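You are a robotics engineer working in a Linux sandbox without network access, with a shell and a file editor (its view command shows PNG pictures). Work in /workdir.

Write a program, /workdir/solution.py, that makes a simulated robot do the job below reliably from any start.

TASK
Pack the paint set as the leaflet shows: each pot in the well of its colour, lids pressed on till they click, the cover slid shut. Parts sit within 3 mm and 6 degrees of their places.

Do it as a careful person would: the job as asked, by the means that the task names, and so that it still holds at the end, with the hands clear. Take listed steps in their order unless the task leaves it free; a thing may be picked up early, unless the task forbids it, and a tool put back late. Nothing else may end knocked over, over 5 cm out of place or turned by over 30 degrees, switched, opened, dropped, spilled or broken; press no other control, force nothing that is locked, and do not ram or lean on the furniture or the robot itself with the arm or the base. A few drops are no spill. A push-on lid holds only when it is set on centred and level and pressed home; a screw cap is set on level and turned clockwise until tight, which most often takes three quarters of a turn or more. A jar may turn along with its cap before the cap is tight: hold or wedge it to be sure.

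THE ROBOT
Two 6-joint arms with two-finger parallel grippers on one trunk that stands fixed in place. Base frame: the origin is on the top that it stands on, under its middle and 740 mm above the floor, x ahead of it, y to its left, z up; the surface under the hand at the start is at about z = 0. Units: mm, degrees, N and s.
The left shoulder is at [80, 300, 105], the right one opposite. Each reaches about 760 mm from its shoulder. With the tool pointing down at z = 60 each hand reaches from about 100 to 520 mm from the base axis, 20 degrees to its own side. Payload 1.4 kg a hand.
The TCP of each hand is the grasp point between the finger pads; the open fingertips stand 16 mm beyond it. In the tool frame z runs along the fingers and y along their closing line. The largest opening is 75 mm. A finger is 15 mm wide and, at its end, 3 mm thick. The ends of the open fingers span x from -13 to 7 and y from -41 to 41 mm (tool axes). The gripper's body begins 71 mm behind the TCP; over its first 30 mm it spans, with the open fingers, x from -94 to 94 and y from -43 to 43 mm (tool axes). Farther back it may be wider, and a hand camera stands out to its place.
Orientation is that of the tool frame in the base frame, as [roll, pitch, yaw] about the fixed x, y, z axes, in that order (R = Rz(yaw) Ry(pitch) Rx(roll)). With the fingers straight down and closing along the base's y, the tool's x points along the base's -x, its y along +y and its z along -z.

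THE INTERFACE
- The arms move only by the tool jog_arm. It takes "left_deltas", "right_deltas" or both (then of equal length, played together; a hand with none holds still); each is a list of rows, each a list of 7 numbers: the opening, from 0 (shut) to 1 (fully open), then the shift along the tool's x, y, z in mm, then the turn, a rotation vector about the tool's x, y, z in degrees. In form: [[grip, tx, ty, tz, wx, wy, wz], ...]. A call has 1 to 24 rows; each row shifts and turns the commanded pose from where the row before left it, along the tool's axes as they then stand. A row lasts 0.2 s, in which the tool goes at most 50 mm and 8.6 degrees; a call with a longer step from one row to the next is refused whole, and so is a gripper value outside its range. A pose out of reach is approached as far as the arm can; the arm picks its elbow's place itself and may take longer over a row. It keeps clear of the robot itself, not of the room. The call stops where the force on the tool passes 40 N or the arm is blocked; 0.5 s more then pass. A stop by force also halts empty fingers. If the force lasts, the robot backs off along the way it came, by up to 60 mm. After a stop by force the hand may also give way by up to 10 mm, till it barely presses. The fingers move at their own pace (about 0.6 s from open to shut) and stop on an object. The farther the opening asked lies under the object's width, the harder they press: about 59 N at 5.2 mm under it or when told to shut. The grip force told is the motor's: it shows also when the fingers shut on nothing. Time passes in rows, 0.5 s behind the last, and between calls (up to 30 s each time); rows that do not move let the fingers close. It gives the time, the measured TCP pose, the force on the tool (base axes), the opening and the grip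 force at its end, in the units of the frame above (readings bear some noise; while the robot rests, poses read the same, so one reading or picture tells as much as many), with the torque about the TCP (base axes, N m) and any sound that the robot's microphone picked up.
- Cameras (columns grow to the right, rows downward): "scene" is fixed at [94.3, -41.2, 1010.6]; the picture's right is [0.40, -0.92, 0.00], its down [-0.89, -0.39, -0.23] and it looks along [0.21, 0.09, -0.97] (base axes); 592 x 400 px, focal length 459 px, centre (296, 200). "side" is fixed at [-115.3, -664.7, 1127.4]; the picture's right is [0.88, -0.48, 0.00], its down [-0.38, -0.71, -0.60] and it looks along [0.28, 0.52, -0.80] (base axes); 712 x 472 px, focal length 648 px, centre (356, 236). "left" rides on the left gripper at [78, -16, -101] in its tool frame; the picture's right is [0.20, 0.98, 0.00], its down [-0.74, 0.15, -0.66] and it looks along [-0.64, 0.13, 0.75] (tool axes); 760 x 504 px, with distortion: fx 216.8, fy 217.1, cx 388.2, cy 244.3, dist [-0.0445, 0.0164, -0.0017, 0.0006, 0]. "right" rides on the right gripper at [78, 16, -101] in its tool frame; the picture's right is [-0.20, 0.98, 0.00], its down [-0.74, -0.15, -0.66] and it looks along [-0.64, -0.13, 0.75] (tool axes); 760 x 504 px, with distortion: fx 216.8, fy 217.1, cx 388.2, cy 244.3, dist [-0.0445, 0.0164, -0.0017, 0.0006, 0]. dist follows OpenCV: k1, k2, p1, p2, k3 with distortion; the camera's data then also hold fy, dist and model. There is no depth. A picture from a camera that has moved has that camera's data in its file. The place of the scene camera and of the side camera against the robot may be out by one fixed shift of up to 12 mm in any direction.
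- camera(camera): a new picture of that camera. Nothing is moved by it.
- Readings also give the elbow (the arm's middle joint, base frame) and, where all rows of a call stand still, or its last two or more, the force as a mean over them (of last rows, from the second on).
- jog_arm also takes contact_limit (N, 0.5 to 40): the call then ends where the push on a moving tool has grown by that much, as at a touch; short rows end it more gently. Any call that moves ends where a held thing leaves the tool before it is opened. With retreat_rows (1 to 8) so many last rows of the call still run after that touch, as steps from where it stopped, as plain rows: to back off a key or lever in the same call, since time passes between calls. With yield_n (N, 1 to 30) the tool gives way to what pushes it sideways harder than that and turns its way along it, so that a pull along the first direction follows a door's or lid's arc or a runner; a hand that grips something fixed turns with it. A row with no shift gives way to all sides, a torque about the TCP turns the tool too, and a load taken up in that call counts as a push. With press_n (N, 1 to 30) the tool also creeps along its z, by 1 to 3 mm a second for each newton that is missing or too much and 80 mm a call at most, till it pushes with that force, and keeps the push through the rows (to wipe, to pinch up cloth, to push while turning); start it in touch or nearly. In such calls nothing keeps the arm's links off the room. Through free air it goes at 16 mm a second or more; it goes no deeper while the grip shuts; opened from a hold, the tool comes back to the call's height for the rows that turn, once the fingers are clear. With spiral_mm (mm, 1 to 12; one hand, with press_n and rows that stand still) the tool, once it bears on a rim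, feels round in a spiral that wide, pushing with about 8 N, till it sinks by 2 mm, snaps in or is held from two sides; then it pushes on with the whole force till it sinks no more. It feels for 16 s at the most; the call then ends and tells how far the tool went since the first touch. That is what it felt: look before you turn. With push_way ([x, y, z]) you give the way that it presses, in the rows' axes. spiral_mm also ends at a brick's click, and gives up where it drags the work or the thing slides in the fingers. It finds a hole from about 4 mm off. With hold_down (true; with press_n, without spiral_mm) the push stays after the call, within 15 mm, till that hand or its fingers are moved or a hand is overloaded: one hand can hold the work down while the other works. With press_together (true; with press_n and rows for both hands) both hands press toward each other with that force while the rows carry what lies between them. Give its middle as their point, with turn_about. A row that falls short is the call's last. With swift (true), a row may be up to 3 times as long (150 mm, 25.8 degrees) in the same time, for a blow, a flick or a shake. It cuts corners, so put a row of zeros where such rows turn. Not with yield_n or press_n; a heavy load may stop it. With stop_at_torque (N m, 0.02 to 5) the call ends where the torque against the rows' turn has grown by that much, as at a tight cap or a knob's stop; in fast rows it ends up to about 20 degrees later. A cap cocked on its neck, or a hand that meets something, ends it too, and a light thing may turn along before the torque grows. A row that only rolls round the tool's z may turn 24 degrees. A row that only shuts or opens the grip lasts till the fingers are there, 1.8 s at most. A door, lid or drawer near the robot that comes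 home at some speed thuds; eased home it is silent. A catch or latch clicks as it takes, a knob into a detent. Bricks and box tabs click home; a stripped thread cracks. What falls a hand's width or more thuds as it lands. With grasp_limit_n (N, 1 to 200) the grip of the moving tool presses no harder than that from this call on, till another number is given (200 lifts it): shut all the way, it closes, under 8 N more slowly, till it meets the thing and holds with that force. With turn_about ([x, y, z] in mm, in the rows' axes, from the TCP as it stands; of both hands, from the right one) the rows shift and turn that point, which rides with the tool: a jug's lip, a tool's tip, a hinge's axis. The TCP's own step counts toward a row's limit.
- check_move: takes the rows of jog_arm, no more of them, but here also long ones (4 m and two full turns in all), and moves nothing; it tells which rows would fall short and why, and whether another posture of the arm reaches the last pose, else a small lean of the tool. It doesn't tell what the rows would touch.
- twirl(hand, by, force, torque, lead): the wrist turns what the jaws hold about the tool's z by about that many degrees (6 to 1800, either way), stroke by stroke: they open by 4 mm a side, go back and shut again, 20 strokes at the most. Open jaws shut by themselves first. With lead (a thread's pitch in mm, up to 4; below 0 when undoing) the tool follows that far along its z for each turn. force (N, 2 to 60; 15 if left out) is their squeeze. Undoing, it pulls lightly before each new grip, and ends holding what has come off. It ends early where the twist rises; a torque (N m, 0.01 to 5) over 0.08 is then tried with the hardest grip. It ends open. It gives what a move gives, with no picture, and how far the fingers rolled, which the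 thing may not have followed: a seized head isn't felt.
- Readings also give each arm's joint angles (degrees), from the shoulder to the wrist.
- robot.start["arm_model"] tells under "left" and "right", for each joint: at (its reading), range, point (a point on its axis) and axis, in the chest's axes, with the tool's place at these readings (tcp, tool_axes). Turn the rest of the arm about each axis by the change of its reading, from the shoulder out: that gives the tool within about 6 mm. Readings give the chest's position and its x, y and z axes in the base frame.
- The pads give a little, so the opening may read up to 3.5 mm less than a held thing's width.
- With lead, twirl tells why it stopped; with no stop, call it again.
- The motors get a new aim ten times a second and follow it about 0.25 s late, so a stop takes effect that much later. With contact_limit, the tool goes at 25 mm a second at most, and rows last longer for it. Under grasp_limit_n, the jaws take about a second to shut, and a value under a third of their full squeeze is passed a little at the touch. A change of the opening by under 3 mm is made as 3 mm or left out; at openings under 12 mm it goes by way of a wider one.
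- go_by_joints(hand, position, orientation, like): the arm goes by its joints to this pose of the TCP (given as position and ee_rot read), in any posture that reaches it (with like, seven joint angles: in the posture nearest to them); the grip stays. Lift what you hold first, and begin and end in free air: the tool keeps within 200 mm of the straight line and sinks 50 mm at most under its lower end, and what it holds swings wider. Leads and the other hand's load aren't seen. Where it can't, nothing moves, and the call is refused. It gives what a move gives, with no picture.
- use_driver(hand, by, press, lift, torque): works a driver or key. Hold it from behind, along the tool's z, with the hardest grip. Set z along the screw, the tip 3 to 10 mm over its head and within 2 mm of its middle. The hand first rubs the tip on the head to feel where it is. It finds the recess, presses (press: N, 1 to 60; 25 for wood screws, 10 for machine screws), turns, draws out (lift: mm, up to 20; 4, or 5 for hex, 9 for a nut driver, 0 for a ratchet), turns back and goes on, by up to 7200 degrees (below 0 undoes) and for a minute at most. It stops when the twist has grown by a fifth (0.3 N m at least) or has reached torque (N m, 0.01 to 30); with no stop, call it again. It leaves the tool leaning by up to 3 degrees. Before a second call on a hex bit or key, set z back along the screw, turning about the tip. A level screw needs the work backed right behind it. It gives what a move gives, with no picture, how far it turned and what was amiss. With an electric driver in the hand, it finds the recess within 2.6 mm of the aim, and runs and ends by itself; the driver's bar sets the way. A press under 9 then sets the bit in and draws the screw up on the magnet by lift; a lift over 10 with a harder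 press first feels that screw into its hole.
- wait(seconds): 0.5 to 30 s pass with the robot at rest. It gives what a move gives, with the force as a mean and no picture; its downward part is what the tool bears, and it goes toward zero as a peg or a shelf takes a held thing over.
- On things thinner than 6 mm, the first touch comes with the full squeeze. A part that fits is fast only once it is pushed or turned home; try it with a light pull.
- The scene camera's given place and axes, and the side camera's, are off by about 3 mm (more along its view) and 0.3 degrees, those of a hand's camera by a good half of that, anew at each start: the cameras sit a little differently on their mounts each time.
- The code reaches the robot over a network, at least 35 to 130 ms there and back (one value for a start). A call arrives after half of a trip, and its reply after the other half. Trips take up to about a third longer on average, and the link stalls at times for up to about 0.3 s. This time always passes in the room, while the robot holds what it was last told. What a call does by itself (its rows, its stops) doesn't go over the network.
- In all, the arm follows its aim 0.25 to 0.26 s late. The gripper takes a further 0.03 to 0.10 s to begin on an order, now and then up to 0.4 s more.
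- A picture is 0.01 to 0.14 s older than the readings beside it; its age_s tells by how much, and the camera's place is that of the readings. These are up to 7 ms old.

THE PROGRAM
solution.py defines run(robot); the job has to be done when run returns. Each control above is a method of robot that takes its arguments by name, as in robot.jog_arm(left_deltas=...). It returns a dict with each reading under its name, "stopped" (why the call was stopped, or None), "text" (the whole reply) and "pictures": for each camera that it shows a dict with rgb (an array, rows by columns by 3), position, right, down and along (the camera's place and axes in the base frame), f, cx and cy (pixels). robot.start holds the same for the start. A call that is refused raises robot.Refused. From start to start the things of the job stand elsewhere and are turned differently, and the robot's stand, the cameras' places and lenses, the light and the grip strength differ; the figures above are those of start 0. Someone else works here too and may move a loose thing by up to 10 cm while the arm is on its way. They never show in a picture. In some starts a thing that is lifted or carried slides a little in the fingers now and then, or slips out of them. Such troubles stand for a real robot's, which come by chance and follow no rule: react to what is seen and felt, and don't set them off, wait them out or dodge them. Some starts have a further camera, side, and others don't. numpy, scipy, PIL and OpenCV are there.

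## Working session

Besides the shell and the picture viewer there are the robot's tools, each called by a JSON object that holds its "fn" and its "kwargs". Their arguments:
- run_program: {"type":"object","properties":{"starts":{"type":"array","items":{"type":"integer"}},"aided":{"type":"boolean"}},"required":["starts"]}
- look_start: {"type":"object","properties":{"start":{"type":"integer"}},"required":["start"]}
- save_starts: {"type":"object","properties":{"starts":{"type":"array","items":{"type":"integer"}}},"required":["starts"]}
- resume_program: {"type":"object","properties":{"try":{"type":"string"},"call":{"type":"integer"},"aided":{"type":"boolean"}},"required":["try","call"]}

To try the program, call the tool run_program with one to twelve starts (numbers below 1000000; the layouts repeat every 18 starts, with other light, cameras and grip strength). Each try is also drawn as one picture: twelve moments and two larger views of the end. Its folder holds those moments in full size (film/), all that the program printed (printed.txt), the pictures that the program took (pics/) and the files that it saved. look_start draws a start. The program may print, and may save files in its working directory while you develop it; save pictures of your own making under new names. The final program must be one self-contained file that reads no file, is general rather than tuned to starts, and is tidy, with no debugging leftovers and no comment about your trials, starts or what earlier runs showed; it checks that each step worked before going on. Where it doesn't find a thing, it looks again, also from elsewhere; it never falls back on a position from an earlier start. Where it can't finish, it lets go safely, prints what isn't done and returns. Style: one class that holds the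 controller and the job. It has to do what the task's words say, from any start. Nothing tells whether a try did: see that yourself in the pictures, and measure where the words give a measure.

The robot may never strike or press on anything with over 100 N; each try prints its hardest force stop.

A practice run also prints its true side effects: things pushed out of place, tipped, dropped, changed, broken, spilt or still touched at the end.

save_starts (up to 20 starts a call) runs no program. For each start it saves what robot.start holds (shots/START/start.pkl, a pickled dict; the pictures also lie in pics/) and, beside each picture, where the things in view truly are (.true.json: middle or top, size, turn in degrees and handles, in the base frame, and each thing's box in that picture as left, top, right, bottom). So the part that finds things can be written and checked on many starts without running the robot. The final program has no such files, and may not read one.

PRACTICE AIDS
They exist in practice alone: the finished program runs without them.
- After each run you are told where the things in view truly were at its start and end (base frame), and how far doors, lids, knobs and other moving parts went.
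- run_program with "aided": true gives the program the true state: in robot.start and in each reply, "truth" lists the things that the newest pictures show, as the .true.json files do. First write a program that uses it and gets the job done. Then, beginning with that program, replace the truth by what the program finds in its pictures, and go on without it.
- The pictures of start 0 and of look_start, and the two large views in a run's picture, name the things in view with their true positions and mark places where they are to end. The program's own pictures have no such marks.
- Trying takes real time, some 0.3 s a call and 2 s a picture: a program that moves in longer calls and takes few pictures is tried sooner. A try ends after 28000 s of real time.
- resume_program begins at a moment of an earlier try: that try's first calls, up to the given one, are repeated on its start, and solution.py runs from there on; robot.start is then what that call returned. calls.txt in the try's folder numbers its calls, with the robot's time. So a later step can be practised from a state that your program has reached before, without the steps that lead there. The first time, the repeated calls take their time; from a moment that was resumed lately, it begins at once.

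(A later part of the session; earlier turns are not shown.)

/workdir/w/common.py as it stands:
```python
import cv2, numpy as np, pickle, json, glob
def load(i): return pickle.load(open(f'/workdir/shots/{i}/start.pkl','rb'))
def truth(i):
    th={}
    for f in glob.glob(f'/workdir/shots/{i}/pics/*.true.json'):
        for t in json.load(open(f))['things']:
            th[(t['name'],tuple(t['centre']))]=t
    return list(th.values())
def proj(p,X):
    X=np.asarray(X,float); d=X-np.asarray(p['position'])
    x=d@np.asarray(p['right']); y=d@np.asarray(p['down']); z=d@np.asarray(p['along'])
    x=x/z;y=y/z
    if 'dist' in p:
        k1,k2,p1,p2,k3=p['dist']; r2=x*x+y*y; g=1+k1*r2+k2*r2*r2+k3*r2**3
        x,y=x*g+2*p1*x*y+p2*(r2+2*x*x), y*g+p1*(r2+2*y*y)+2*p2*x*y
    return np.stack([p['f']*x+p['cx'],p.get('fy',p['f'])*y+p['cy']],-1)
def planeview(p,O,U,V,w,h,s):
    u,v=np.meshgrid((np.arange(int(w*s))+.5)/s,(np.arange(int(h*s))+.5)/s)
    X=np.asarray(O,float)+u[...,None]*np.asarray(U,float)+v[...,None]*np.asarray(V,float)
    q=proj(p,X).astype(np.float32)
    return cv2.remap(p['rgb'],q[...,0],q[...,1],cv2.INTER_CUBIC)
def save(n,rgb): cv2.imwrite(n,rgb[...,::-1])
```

{"fn": "run_program", "kwargs": {"starts": [0], "aided": true}}

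```text
start 0: the program ran to its end; ended at 40 s after 39 calls; force stops 0; side effects: none; picture: runs/003_start0/film.png
truly, at the start (base frame, mm): paint case middle [318.0, 82.0, 26.0], turned -85.0 degrees; long divider middle [300.0, 312.0, 14.0], turned 0.0 degrees; short divider middle [300.0, 277.0, 14.0], turned 0.0 degrees; short divider middle [300.0, 242.0, 14.0], turned 0.0 degrees; short divider middle [300.0, 207.0, 14.0], turned 0.0 degrees; paint pot middle [446.0, -49.0, 16.0], turned 110.0 degrees; paint pot middle [462.0, 154.0, 16.0], turned 57.0 degrees; paint pot middle [353.0, -139.0, 16.0], turned 165.0 degrees; paint pot middle [113.0, 81.0, 16.0], turned 134.0 degrees; chunky brush middle [263.0, -71.0, 6.0], turned 15.0 degrees; sliding cover middle [267.0, -298.0, 10.0], turned -83.0 degrees; pot lid middle [448.0, 254.0, 6.0], turned 48.0 degrees; pot lid middle [59.0, -71.0, 6.0], turned -174.0 degrees; pot lid middle [225.0, -152.0, 6.0], turned 53.0 degrees; pot lid middle [128.0, 14.0, 6.0], turned 124.0 degrees; umbrella piece middle [363.0, -506.0, 141.0], turned -70.0 degrees
truly, at the end (base frame, mm): paint case middle [376.0, 78.0, 26.0], turned -87.0 degrees; long divider middle [300.0, 312.0, 14.0], turned 0.0 degrees; short divider middle [300.0, 277.0, 14.0], turned 0.0 degrees; short divider middle [300.0, 242.0, 14.0], turned 0.0 degrees; short divider middle [300.0, 207.0, 14.0], turned 0.0 degrees; paint pot middle [446.0, -49.0, 16.0], turned 110.0 degrees; paint pot middle [462.0, 154.0, 16.0], turned 57.0 degrees; paint pot middle [353.0, -139.0, 16.0], turned 165.0 degrees; paint pot middle [113.0, 81.0, 16.0], turned 134.0 degrees; chunky brush middle [263.0, -71.0, 6.0], turned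 15.0 degrees; sliding cover middle [267.0, -298.0, 10.0], turned -83.0 degrees; pot lid middle [448.0, 254.0, 6.0], turned 48.0 degrees; pot lid middle [59.0, -71.0, 6.0], turned -174.0 degrees; pot lid middle [225.0, -152.0, 6.0], turned 53.0 degrees; pot lid middle [128.0, 14.0, 6.0], turned 124.0 degrees; umbrella piece middle [363.0, -506.0, 141.0], turned -70.0 degrees
80.1, 281.1, 349.0]
right_position: [398.7, -294.2, 120.7]
right_ee_rot: [179.3, -1.1, 180.0]
right_force: [1.4, -0.3, -0.1]
right_wrist_torque: [0.01, 0.0, -0.04]
right_grip_width: 75.0
right_gripper_force: 0.0
right_joint angles: [0.5, 26.0, 0.0, 73.7, 81.4, 89.3, 0.6]
right_elbow: [196.0, -299.0, 342.0]
left joints allow a turn about the tool's z of: [120.0, -120.0]
chest position: [0.0, 0.1, 105.1]
chest axes: [[1.0, 0.0, 0.0], [0.0, 1.0, 0.0], [0.0, 0.0, 1.0]]
left hand would fall short: row 1 (row 1: joint 4 at its end (1 is at the shoulder); short by 276.0 mm and 0.0 degrees; no clear posture reaches the last pose from here)
  snap ['stopped', 'text', 'taken', 'truth', 'pictures'] 0.88
taken
move left [430. 230. 230.] n 7 err [ 0.4  0.4 -2.8] [0.1 0.9 0.3] None [4.3, -1.6, 1.4] 3.1 [] 0.77
move left [470. 150. 250.] n 3 err [-3.1  3.2 -5.3] [ 0.2  1.1 -0.3] None [-4.1, 2.3, -3.4] 4.3 [] 0.47
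move left [470.  60. 250.] n 3 err [-4.2  2.1 -2.3] [ 0.1  0.3 -0.1] None [-3.5, 3.5, -3.1] 5.5 [] 0.5
move left [460. 150. 170.] n 4 err [ 0.6 -1.6 -2.2] [ 0.4  0.5 -0.3] None [5.9, -3.7, 2.6] 7.0 [] 0.78
move left [460.  50. 170.] n 3 err [-4.1  3.5 -0.6] [ 0.1  0.3 -0. ] None [-2.0, 2.5, 0.8] 8.3 [] 0.46
move left [380. 100. 130.] n 8 err [-0.6  0.2  2.6] [ 0.2 -0.8 -0.1] None [-9.3, 5.3, -3.9] 10.5 [] 0.96
move left [380.  82.  90.] n 4 err [-0.9 -0.4  0.8] [ 0.3  0.1 -0.6] None [-3.9, 1.9, -0.7] 11.9 [] 1.98
move left [330.  82.  90.] n 12 err [ 1.4  1.4 -4.5] [0.6 0.6 0.5] None [4.8, -4.5, 1.6] 15.0 [] 1.7
move left [330.  40.  90.] n 2 err [0.5 1.6 1.3] [-0.5 -0.4 -0.2] None [-3.8, 4.3, -1.3] 16.0 [] 0.41
move left [300. 120. 100.] n 4 err [ 0.8 -1.1 -2.1] [0.7 0.5 0.1] None [2.3, -3.5, 2.7] 17.5 [] 0.62
move left [330. 130. 100.] n 21 err [-0.1 -0.6 -2.8] [ 0.6  0.9 -0.8] None [7.0, -4.4, 2.8] 22.4 [] 2.12
move left [350.  82. 120.] n 6 err [-8.8 25.7 -9.6] [  4.1 -12.7  19.7] None [-5.6, 2.4, -1.5] 23.8 [] 0.77
move left [360. 260.  80.] n 5 err [-61.5  18.6   0.9] [  3.9 -11.5  19.1] None [4.6, -2.7, 1.8] 25.5 [] 0.8
move left [300. 200.  70.] n 12 err [-36.1   4.7 -14.2] [  3.7 -11.8  20. ] None [3.0, -1.0, 1.4] 28.5 [] 1.3
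move left [300. 330.  70.] n 23 err [-76.7  -0.7  -9.4] [  4.6 -12.5  18.8] None [3.8, -0.8, 1.3] 33.8 [] 2.01
move left [300. 260.  60.] n 2 err [-53.2   2.6 -12.4] [  3.5 -12.   19.3] None [-1.8, 0.6, 0.4] 34.8 [] 0.48
move left [200. 150.  80.] n 23 err [-15.5 -24.7 -38.6] [  3.6 -11.8  20.1] None [0.5, -0.6, -0.8] 40.0 [] 2.48
```

```bash
cd /workdir; ls runs/003_start0 runs/003_start0/pics | head -90; head -30 runs/003_start0/printed.txt; head -12 runs/003_start0/calls.txt | cut -c1-300; sed -n 22,27p runs/003_start0/calls.txt | cut -c1-600
```

```text
runs/003_start0:
calls.txt
film
film.png
log.pkl
pics
printed.txt
solution.py

runs/003_start0/pics:
000_left.json
000_left.png
000_right.json
000_right.png
000_scene.json
000_scene.png
000_side.json
000_side.png
003_left.json
003_left.png
005_left.json
005_left.png
007_left.json
007_left.png
010_left.json
010_left.png
012_left.json
012_left.png
014_left.json
014_left.png
016_left.json
016_left.png
019_left.json
019_left.png
021_left.json
021_left.png
024_left.json
024_left.png
026_left.json
026_left.png
029_left.json
029_left.png
031_left.json
031_left.png
033_left.json
033_left.png
036_left.json
036_left.png
039_left.json
039_left.png
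041_left.json
041_left.png
044_left.json
044_left.png
045_scene.json
045_scene.png
046_side.json
046_side.png
move left [380. 250. 150.] n 2 err [-0.1 -0.6 -6.6] [-0.3  0.9  0.3] None [6.0, -0.6, 0.2] 1.0 [] 0.41
clock: 1.0
left_position: [379.9, 249.4, 143.4]
left_ee_rot: [-179.6, -0.8, 170.3]
left_force: [6.0, -0.6, 0.2]
left_wrist_torque: [-0.06, -0.04, -0.01]
left_grip_width: 75.0
left_gripper_force: 0.1
left_joint angles: [8.9, 22.6, 0.0, 73.4, 84.8, 89.6, -0.8]
left_elbow: [180.1, 281.1, 349.0]
right_position: [398.7, -294.2, 120.7]
right_ee_rot: [179.3, -1.1, 180.0]
right_force: [1.4, -0.3, -0.1]
right_wrist_torque: [0.01, 0.0, -0.04]
right_grip_width: 75.0
right_gripper_force: 0.0
right_joint angles: [0.5, 26.0, 0.0, 73.7, 81.4, 89.3, 0.6]
right_elbow: [196.0, -299.0, 342.0]
left joints allow a turn about the tool's z of: [120.0, -120.0]
chest position: [0.0, 0.1, 105.1]
chest axes: [[1.0, 0.0, 0.0], [0.0, 1.0, 0.0], [0.0, 0.0, 1.0]]
left hand would fall short: row 1 (row 1: joint 4 at its end (1 is at the shoulder); short by 276.0 mm and 0.0 degrees; no clear posture reaches the last pose from here)
  snap ['stopped', 'text', 'taken', 'truth', 'pictures'] 0.88
taken
move left [430. 230. 230.] n 7 err [ 0.4  0.4 -2.8] [0.1 0.9 0.3] None [4.3, -1.6, 1.4] 3.1 [] 0.77
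move left [470. 150. 250.] n 3 err [-3.1  3.2 -5.3] [ 0.2  1.1 -0.3] None [-4.1, 2.3, -3.4] 4.3 [] 0.47
move left [470.  60. 250.] n 3 err [-4.2  2.1 -2.3] [ 0.1  0.3 -0.1] None [-3.5, 3.5, -3.1] 5.5 [] 0.5
move left [460. 150. 170.] n 4 err [ 0.6 -1.6 -2.2] [ 0.4  0.5 -0.3] None [5.9, -3.7, 2.6] 7.0 [] 0.78
move left [460.  50. 170.] n 3 err [-4.1  3.5 -0.6] [ 0.1  0.3 -0. ] None [-2.0, 2.5, 0.8] 8.3 [] 0.46
move left [380. 100. 130.] n 8 err [-0.6  0.2  2.6] [ 0.2 -0.8 -0.1] None [-9.3, 5.3, -3.9] 10.5 [] 0.96
1 1.0 s jog_arm
2 1.0 s check_move
3 1.1 s camera
4 3.1 s jog_arm
5 3.1 s camera
6 4.3 s jog_arm
7 4.3 s camera
8 5.5 s jog_arm
9 5.6 s camera
10 7.0 s jog_arm
11 7.0 s camera
12 8.3 s jog_arm
22 17.5 s jog_arm
23 17.6 s camera
24 22.4 s jog_arm
25 22.4 s camera
26 23.8 s jog_arm
27 23.9 s camera
```

```bash
cd /workdir; cat >> w/common.py <<'E'
def pic(path):
    p=json.load(open(path+'.json')); p['rgb']=cv2.imread(path+'.png')[...,::-1].copy()
    for k in('position','right','down','along'): p[k]=np.array(p[k],float)
    return p
def montage(paths,out,cols=2,s=1.0,flip=True):
    ims=[]
    for f in paths:
        a=cv2.imread(f) if isinstance(f,str) else f[...,::-1]
        if flip: a=a[::-1,::-1]
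        a=cv2.resize(a,None,fx=s,fy=s,interpolation=cv2.INTER_CUBIC if s>=1 else cv2.INTER_AREA)
        if isinstance(f,str): cv2.putText(a,f.split('/')[-1][:-4],(4,16),0,.55,(255,0,255),2)
        ims.append(a)
    H=max(i.shape[0] for i in ims);W=max(i.shape[1] for i in ims)
    ims=[np.pad(i,((0,H-i.shape[0]),(0,W-i.shape[1]),(0,0))) for i in ims]
    while len(ims)%cols: ims.append(np.zeros_like(ims[0]))
    cv2.imwrite(out,np.vstack([np.hstack(ims[j:j+cols]) for j in range(0,len(ims),cols)]))
E
cd w; python3 -c "
from common import *
d='/workdir/runs/003_start0/pics/'
montage([d+f'{k:03d}_left.png' for k in (5,7,10,12,14,3)],'m.png',2)
"
```

```text
(no output)
```

View /workdir/w/m.png

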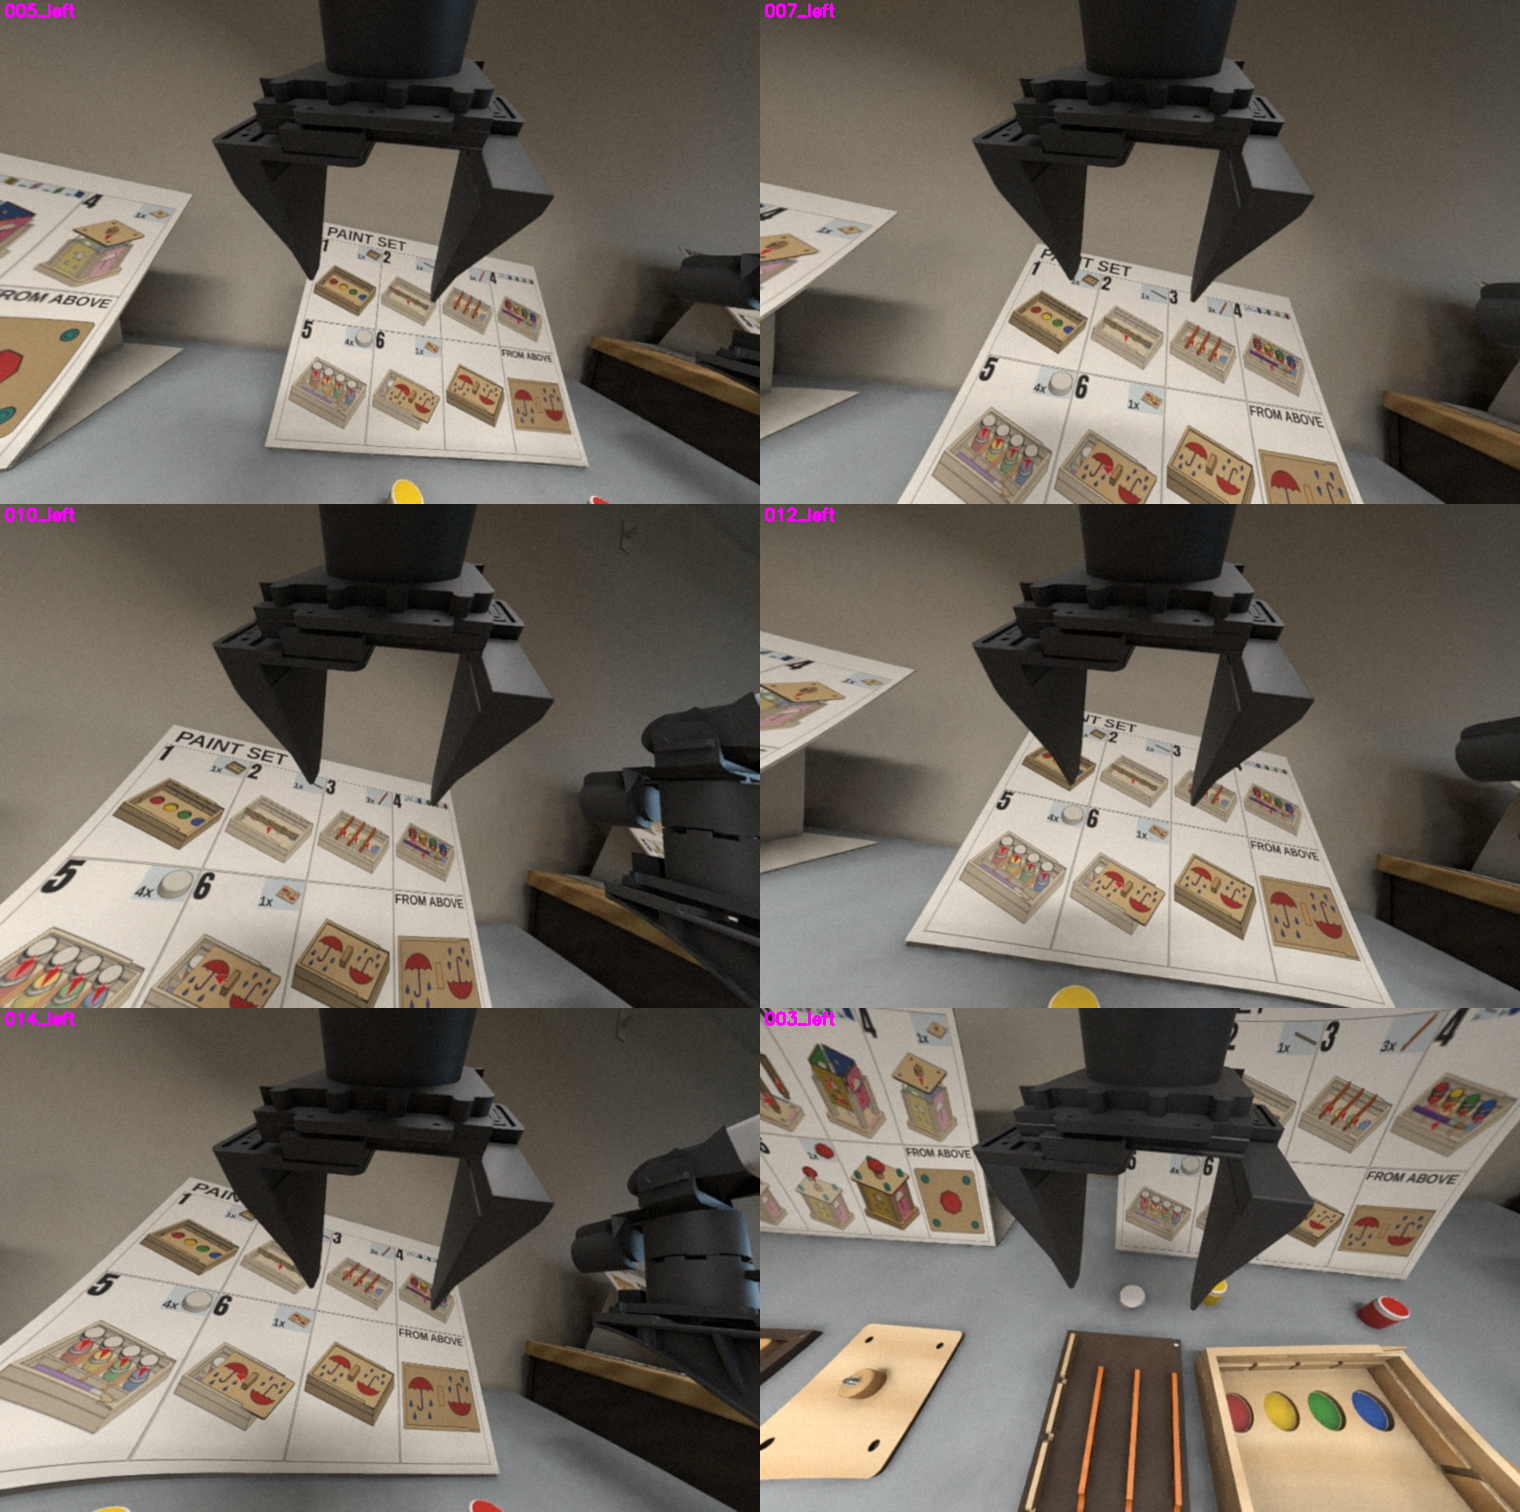

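```bash
cd /workdir/w; python3 -c "
from common import *
def crop(f,box,s):
    a=cv2.imread(f)[::-1,::-1]; x0,y0,x1,y1=box
    return cv2.resize(a[y0:y1,x0:x1],None,fx=s,fy=s,interpolation=cv2.INTER_LANCZOS4)[...,::-1]
d='/workdir/runs/003_start0/pics/'
ims=[crop('/workdir/shots/0/pics/000_right.png',(0,0,190,170),4),
crop('/workdir/shots/9/pics/000_right.png',(0,0,190,170),4),
crop(d+'014_left.png',(0,280,190,450),4),
crop('/workdir/shots/0/pics/000_left.png',(560,0,750,170),4),
]
montage(ims,'m.png',2,flip=False)
"
```

```text
(no output)
```

View /workdir/w/m.png

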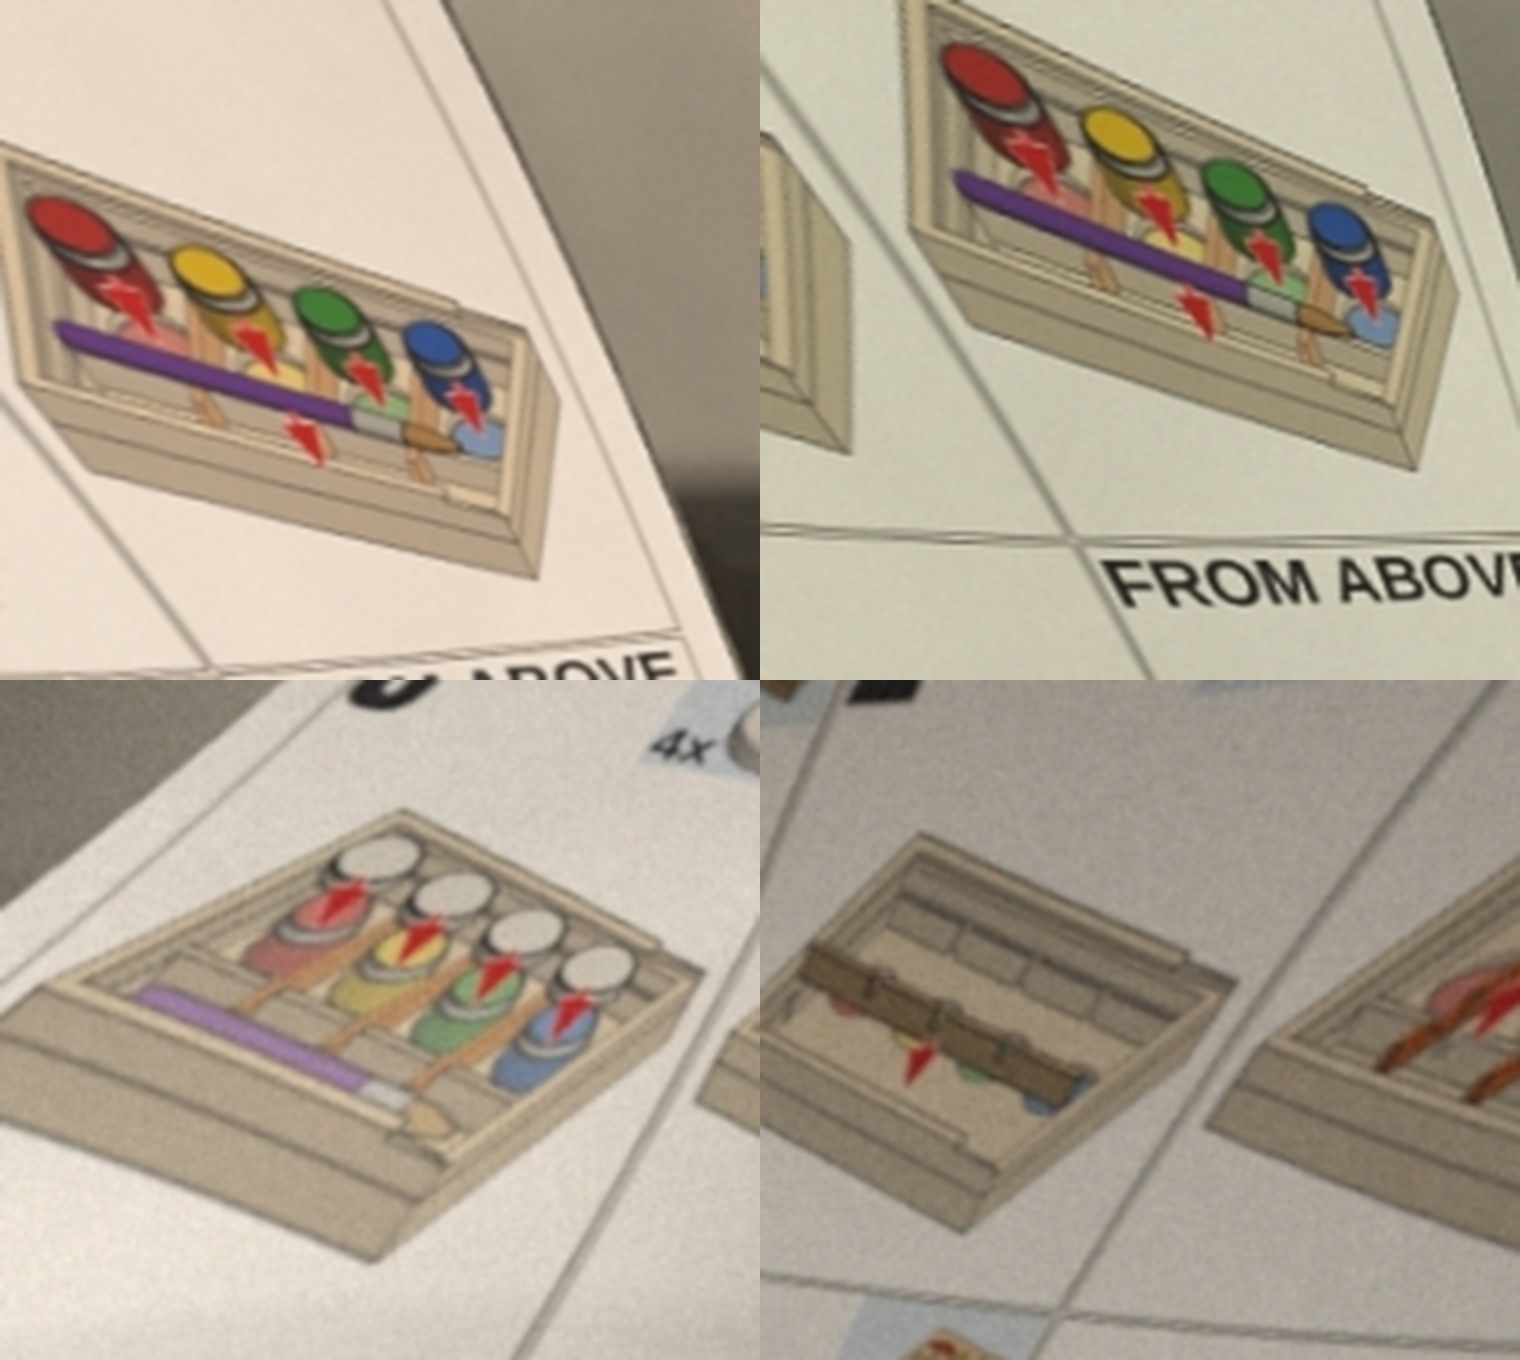

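```bash
cd /workdir/w; python3 -c "
from common import *
d='/workdir/runs/003_start0/pics/'
montage([d+f'{k:03d}_left.png' for k in (19,21,24,26,29,36)],'m.png',2)
"
```

```text
(no output)
```

View /workdir/w/m.png

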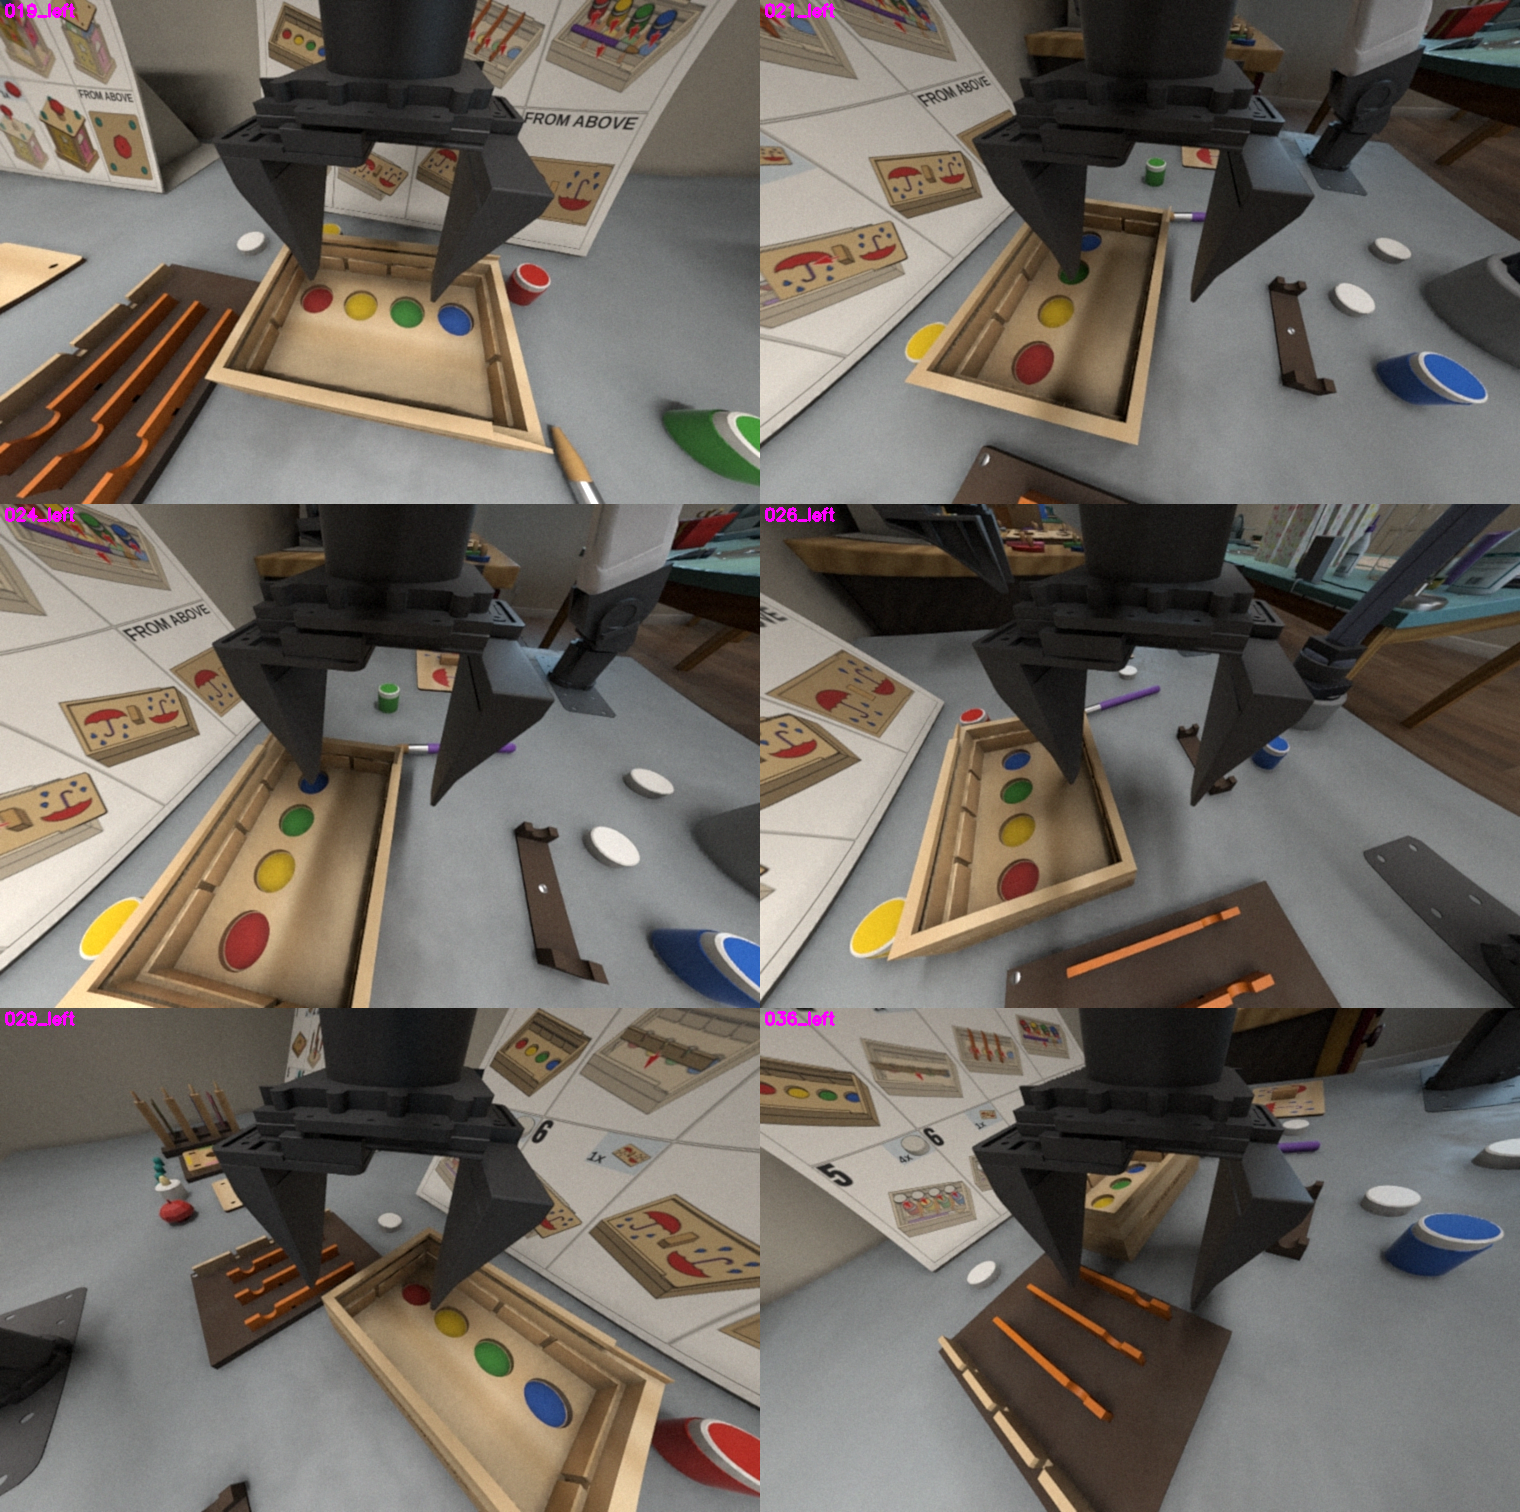

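```bash
cd /workdir/w; cat >> common.py <<'E'
def crop(f,box,s,flip=True,gamma=1.0):
    a=cv2.imread(f) if isinstance(f,str) else f[...,::-1]
    if flip: a=a[::-1,::-1]
    x0,y0,x1,y1=box
    a=cv2.resize(a[y0:y1,x0:x1],None,fx=s,fy=s,interpolation=cv2.INTER_CUBIC)[...,::-1]
    return (255*(a/255.)**gamma).astype(np.uint8)
E
python3 -c "
from common import *
d='/workdir/runs/003_start0/pics/'
ims=[crop(d+'029_left.png',(310,210,690,504),4,gamma=.75)]
montage(ims,'m.png',1,flip=False)
"
```

```text
(no output)
```

View /workdir/w/m.png

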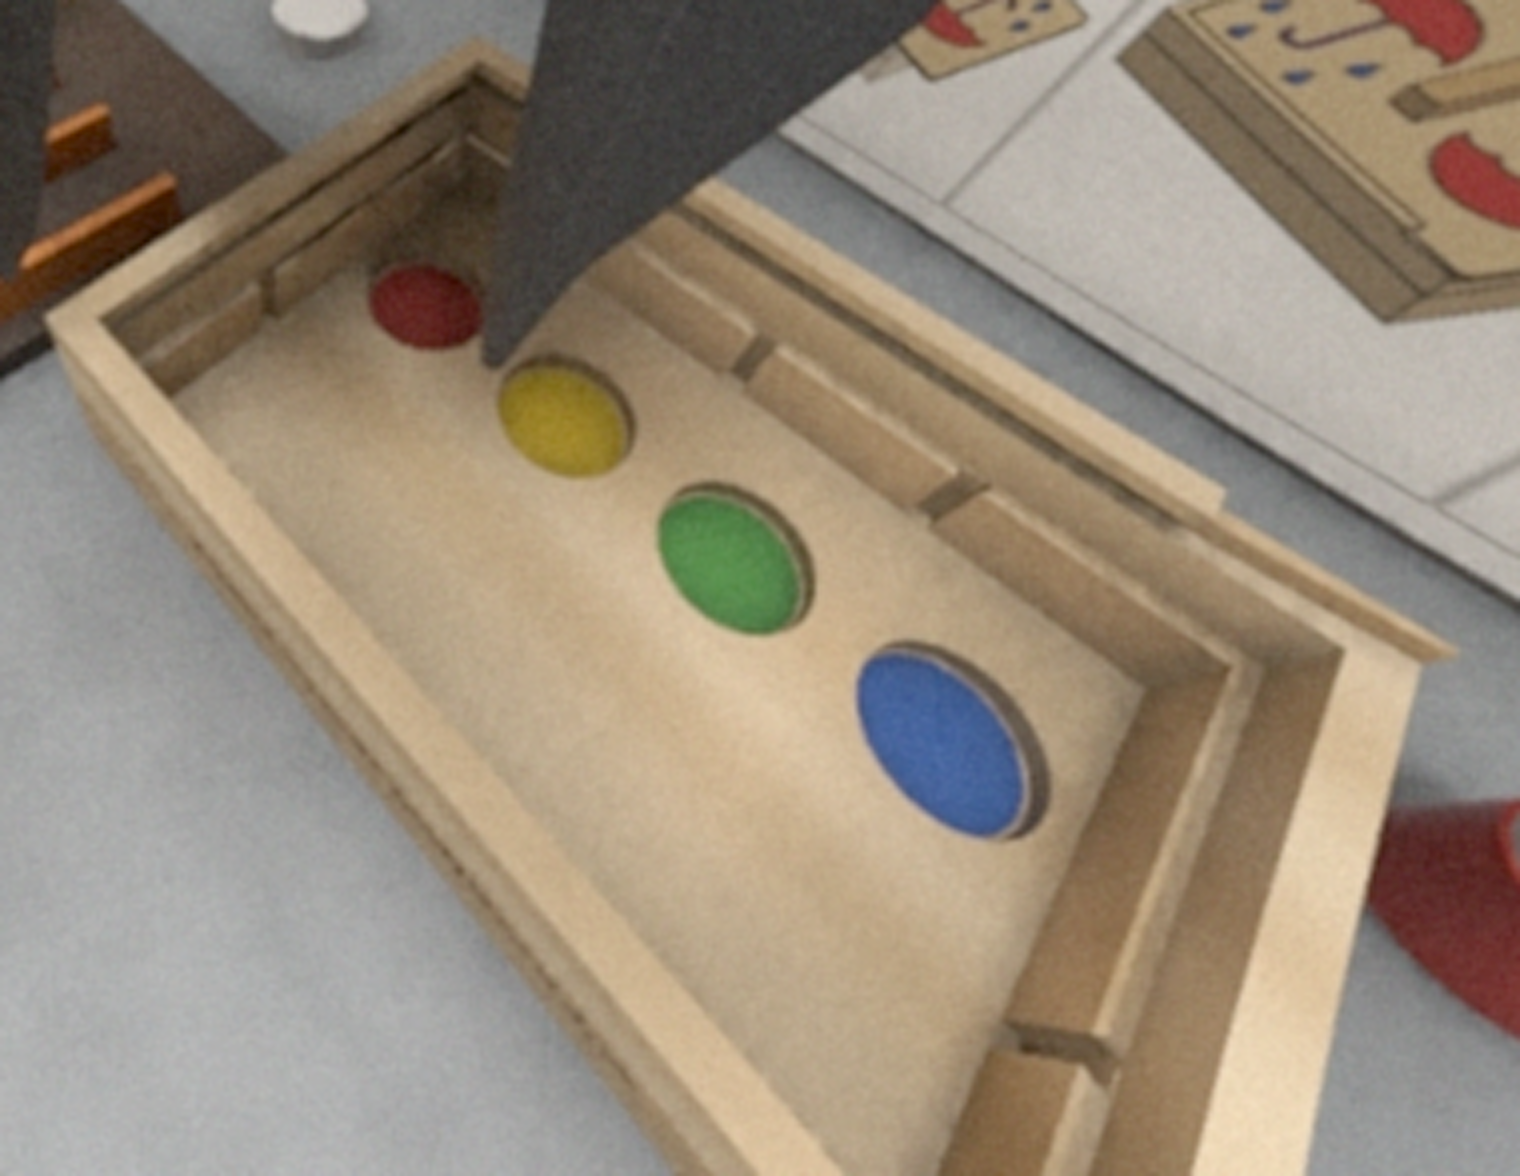

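```bash
cd /workdir/w; cat > kin.py <<'E'
import numpy as np
from scipy.spatial.transform import Rotation as Rot
def rot(v):
    v=np.asarray(v,float); a=np.sqrt(v@v)
    if a<1e-12: return np.eye(3)
    k=v/a; K=np.array([[0,-k[2],k[1]],[k[2],0,-k[0]],[-k[1],k[0],0]])
    return np.eye(3)+np.sin(a)*K+(1-np.cos(a))*K@K
def rvec(R): return Rot.from_matrix(R).as_rotvec()
def T(p,R=None):
    M=np.eye(4); M[:3,3]=p
    if R is not None: M[:3,:3]=R
    return M
def inv(M): return T(-M[:3,:3].T@M[:3,3],M[:3,:3].T)
def Rz(d): return rot([0,0,np.radians(d)])
def Ry(d): return rot([0,np.radians(d),0])
def Rx(d): return rot([np.radians(d),0,0])
DOWN=np.diag([-1.,1,-1])
def down(yaw,pitch=0,roll=0): return Rz(yaw)@Ry(-pitch)@Rx(roll)@DOWN
J=[0,1,3,4,5,6]
class Kin:
    def __init__(s,start,h):
        m=start['arm_model'][h]; c=np.array(start['chest position'])
        s.at=np.radians(m['at'])[J]; s.lim=np.radians(m['range'])[J]
        s.pt=np.array(m['point'])[J]+c; s.ax=np.array(m['axis'])[J]; s.ax/=np.linalg.norm(s.ax,axis=1)[:,None]
        R=np.array(m['tool_axes']).T; u,_,v=np.linalg.svd(R)
        s.tool=T(np.array(m['tcp'])+c,u@v)
    def chain(s,q):
        R=np.eye(3);p=np.zeros(3);pts=[];axs=[]
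        for i in range(6):
            pts.append(R@s.pt[i]+p); axs.append(R@s.ax[i])
            Ri=rot(s.ax[i]*(q[i]-s.at[i])); p=p+R@(s.pt[i]-Ri@s.pt[i]); R=R@Ri
        return T(p,R)@s.tool,np.array(pts),np.array(axs)
    def fk(s,q): return s.chain(q)[0]
    def jac(s,q):
        M,pts,axs=s.chain(q)
        return M,np.vstack([np.cross(axs,M[:3,3]-pts).T,axs.T])
    def ik(s,M,q0,it=40):
        q=np.array(q0,float)
        for _ in range(it):
            F,Jm=s.jac(q)
            e=np.r_[M[:3,3]-F[:3,3],200*rvec(M[:3,:3]@F[:3,:3].T)]
            if np.abs(e).max()<1e-3: return q,True
            Jm[3:]*=200
            d=np.linalg.solve(Jm.T@Jm+4*np.eye(6),Jm.T@e); d*=min(1,.5/np.abs(d).max()); q=q+d
        return q,False
    def margin(s,q): return np.degrees(np.minimum(q-s.lim[:,0],s.lim[:,1]-q)).min()
def pose(r,h): return T(r[h+'_position'],Rot.from_euler('xyz',r[h+'_ee_rot'],degrees=True).as_matrix())
def joints(r,h): return np.radians(r[h+'_joint angles'])[J]
E
python3 - <<'E'
from common import *
from kin import *
s=load(0); k=Kin(s,'right')
print(k.tool.round(3)); print(pose(s,'right').round(3))
for z in (15,60,120,180):
  print('z',z)
  for yaw in (0,45,90,110):
    out=[]
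    for pitch in (-15,0,10,20,30):
        ok=[]
        for r in range(60,700,10):
            M=T([60+r,-300,z],Ry(-pitch)@down(yaw))
            q,g=k.ik(M,k.at+np.array([0,0,0,0,0,np.radians(yaw)*0]))
            if g and k.margin(q)>1: ok.append(r)
        out.append(f'{pitch}:{min(ok)}-{max(ok)}' if ok else f'{pitch}:none')
    print('  yaw',yaw,*out)
for r in (150,200,250,300,350,400,450):
    q,g=k.ik(T([60+r,-300,60],down(0)),k.at); print(r,g,np.degrees(q).round(0))
q,g=k.ik(T([400,-300,60],down(60)),k.at); print(np.degrees(q).round(0))
k=Kin(s,'left');q,g=k.ik(T([400,300,60],down(60)),k.at); print(np.degrees(q).round(0))
E
```

```text
[[-1.000e+00  2.000e-03 -2.000e-02  3.986e+02]
 [ 1.000e-03  1.000e+00  1.200e-02 -2.945e+02]
 [ 2.000e-02  1.200e-02 -1.000e+00  1.208e+02]
 [ 0.000e+00  0.000e+00  0.000e+00  1.000e+00]]
[[-1.000e+00  2.000e-03 -2.100e-02  3.986e+02]
 [ 2.000e-03  1.000e+00  1.200e-02 -2.945e+02]
 [ 2.100e-02  1.200e-02 -1.000e+00  1.207e+02]
 [ 0.000e+00  0.000e+00  0.000e+00  1.000e+00]]
z 15
  yaw 0 -15:60-380 0:60-460 10:60-510 20:60-550 30:60-590
  yaw 45 -15:60-390 0:60-470 10:60-520 20:60-560 30:60-610
  yaw 90 -15:60-410 0:60-500 10:60-550 20:60-590 30:60-640
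  yaw 110 -15:60-420 0:60-520 10:60-570 20:60-610 30:60-650
z 60
  yaw 0 -15:60-340 0:60-440 10:60-490 20:60-530 30:60-580
  yaw 45 -15:60-350 0:60-450 10:60-500 20:60-550 30:70-590
  yaw 90 -15:60-370 0:60-480 10:60-530 20:60-580 30:80-620
  yaw 110 -15:60-380 0:60-490 10:60-550 20:70-600 30:90-640
z 120
  yaw 0 -15:100-230 0:70-380 10:60-450 20:60-500 30:60-550
  yaw 45 -15:120-230 0:70-390 10:60-460 20:70-520 30:80-570
  yaw 90 -15:none 0:100-420 10:90-500 20:90-550 30:100-600
  yaw 110 -15:none 0:120-440 10:100-520 20:100-570 30:110-620
z 180
  yaw 0 -15:none 0:none 10:130-380 20:100-460 30:70-510
  yaw 45 -15:none 0:none 10:140-390 20:110-470 30:100-530
  yaw 90 -15:none 0:none 10:160-430 20:130-510 30:120-560
  yaw 110 -15:none 0:none 10:170-450 20:140-530 30:130-580
150 True [ -0. -16. 133.  63.  90.  -0.]
200 True [ -0.  -4. 124.  61.  90.  -0.]
250 True [ -0.   7. 112.  61.  90.  -0.]
300 True [ -0.  17. 100.  63.  90.  -0.]
350 True [-0. 28. 84. 68. 90. -0.]
400 True [-0. 41. 64. 75. 90. -0.]
450 True [-0. 61. 27. 92. 90. -0.]
[  6.  22.  94.  65.  90. -54.]
[-6. 22. 94. 65. 90. 54.]
```

```bash
cd /workdir/w; cat > dev.py <<'E'
import pickle, time
class Dev:
    def __init__(s,robot):
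        s.r=robot; s.last=robot.start; s.log=[]
        s.k={h:Kin(robot.start,h) for h in('left','right')}
        s.cmd={h:pose(robot.start,h) for h in s.k}; s.g={h:1. for h in s.k}
        s.truth={}
        s.note(robot.start)
    def note(s,r):
        for t in r.get('truth',[]) if isinstance(r.get('truth',[]),list) else r['truth']['things']:
            s.truth[(t['name'],tuple(t['centre']))]=t
    def things(s,n): return [t for t in s.truth.values() if t['name']==n]
    def path(s,A,B,step=40,turn=8):
        rv=rvec(A[:3,:3].T@B[:3,:3]); d=B[:3,3]-A[:3,3]
        n=int(max(1,np.ceil(np.linalg.norm(d)/step),np.ceil(np.degrees(np.linalg.norm(rv))/turn)))
        return [T(A[:3,3]+d*k/n,A[:3,:3]@rot(rv*k/n)) for k in range(1,n+1)]
    def ok(s,h,Ms,m=3):
        q=joints(s.last,h)
        for M in Ms:
            q,g=s.k[h].ik(M,q)
            if not g or s.k[h].margin(q)<m: return False
        return True
    def play(s,h,Ms,**kw):
        for i in range(0,len(Ms),24):
            rows=[];A=s.cmd[h]
            for M in Ms[i:i+24]:
                D=inv(A)@M; rows.append([float(x) for x in (s.g[h],*D[:3,3],*np.degrees(rvec(D[:3,:3])))]); A=M
            s.last=s.r.jog_arm(**{h+'_deltas':rows},**kw); s.cmd[h]=A
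            s.log.append(dict(kind='move',h=h,cmd=A,r={k:v for k,v in s.last.items() if k!='pictures'}))
            if s.last['stopped'] or 'short' in s.last['text']: print('!!',s.last['stopped'],[l for l in s.last['text'].split('\n') if 'short' in l])
        return s.last
    def move(s,h,M,**kw):
        Ms=s.path(s.cmd[h],M)
        if not s.ok(h,Ms): return None
        return s.play(h,Ms,**kw)
    def jmove(s,h,M):
        k=s.k[h]; q0,_=k.ik(s.cmd[h],joints(s.last,h))
        for d in (0,1.5,-1.5):
            q1,g=k.ik(M,np.r_[q0[:5],d])
            if g and k.margin(q1)>3: break
        else: return None
        n=1
        while True:
            Ms=[k.fk(q0+(q1-q0)*i/n) for i in range(n+1)]
            if all(np.linalg.norm(a[:3,3]-b[:3,3])<45 and np.linalg.norm(rvec(a[:3,:3].T@b[:3,:3]))<.145 for a,b in zip(Ms,Ms[1:])): break
            n+=1
        if min(m[2,3] for m in Ms)<min(Ms[0][2,3],Ms[-1][2,3])-8: return None
        return s.play(h,Ms[1:])
    def snap(s,c,tag=''):
        r=s.r.camera(camera=c); s.note(r)
        s.log.append(dict(kind='pic',cam=c,tag=tag,pic=r['pictures'][c],cmd=dict(s.cmd),r={k:v for k,v in s.last.items() if k!='pictures'},truth=r.get('truth')))
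        return r['pictures'][c]
    def save(s): pickle.dump(dict(start=s.r.start,log=s.log),open('log.pkl','wb'))
E
cat > exp2.py <<'E'
def run(robot):
    d=Dev(robot); rng=np.random.default_rng(1)
    c=d.things('paint case')[0]; C=np.array(c['centre'])
    for h in('left','right'):
        base=np.array([60,300 if h=='left' else -300.])
        home=d.cmd[h].copy()
        dist=np.linalg.norm(C[:2]-base)
        if dist>520: continue
        d.jmove(h,T([250,base[1],130],down(0,10)))
        n=0
        for it in range(400):
            yawr=rng.uniform(-110,110); pitch=rng.choice([0,0,10,20,-10]); roll=rng.choice([0,0,0,12,-12])
            rad=np.degrees(np.arctan2(*(C[:2]-base)[::-1]))
            R=Rz(rad)@Ry(-pitch)@Rx(roll)@down(yawr)
            p=C+np.r_[-R[:2,0]*rng.uniform(20,70)+rng.uniform(-35,35,2),0]; p[2]=rng.uniform(90,130)
            if p[0]>430: continue
            if d.jmove(h,T(p,R)) is None: continue
            d.snap(h,'case'); n+=1
            if n>=24: break
        d.jmove(h,T([250,base[1],130],down(0,10)))
    d.save()
E
cat kin.py dev.py exp2.py > ../solution.py
```

```text
(no output)
```

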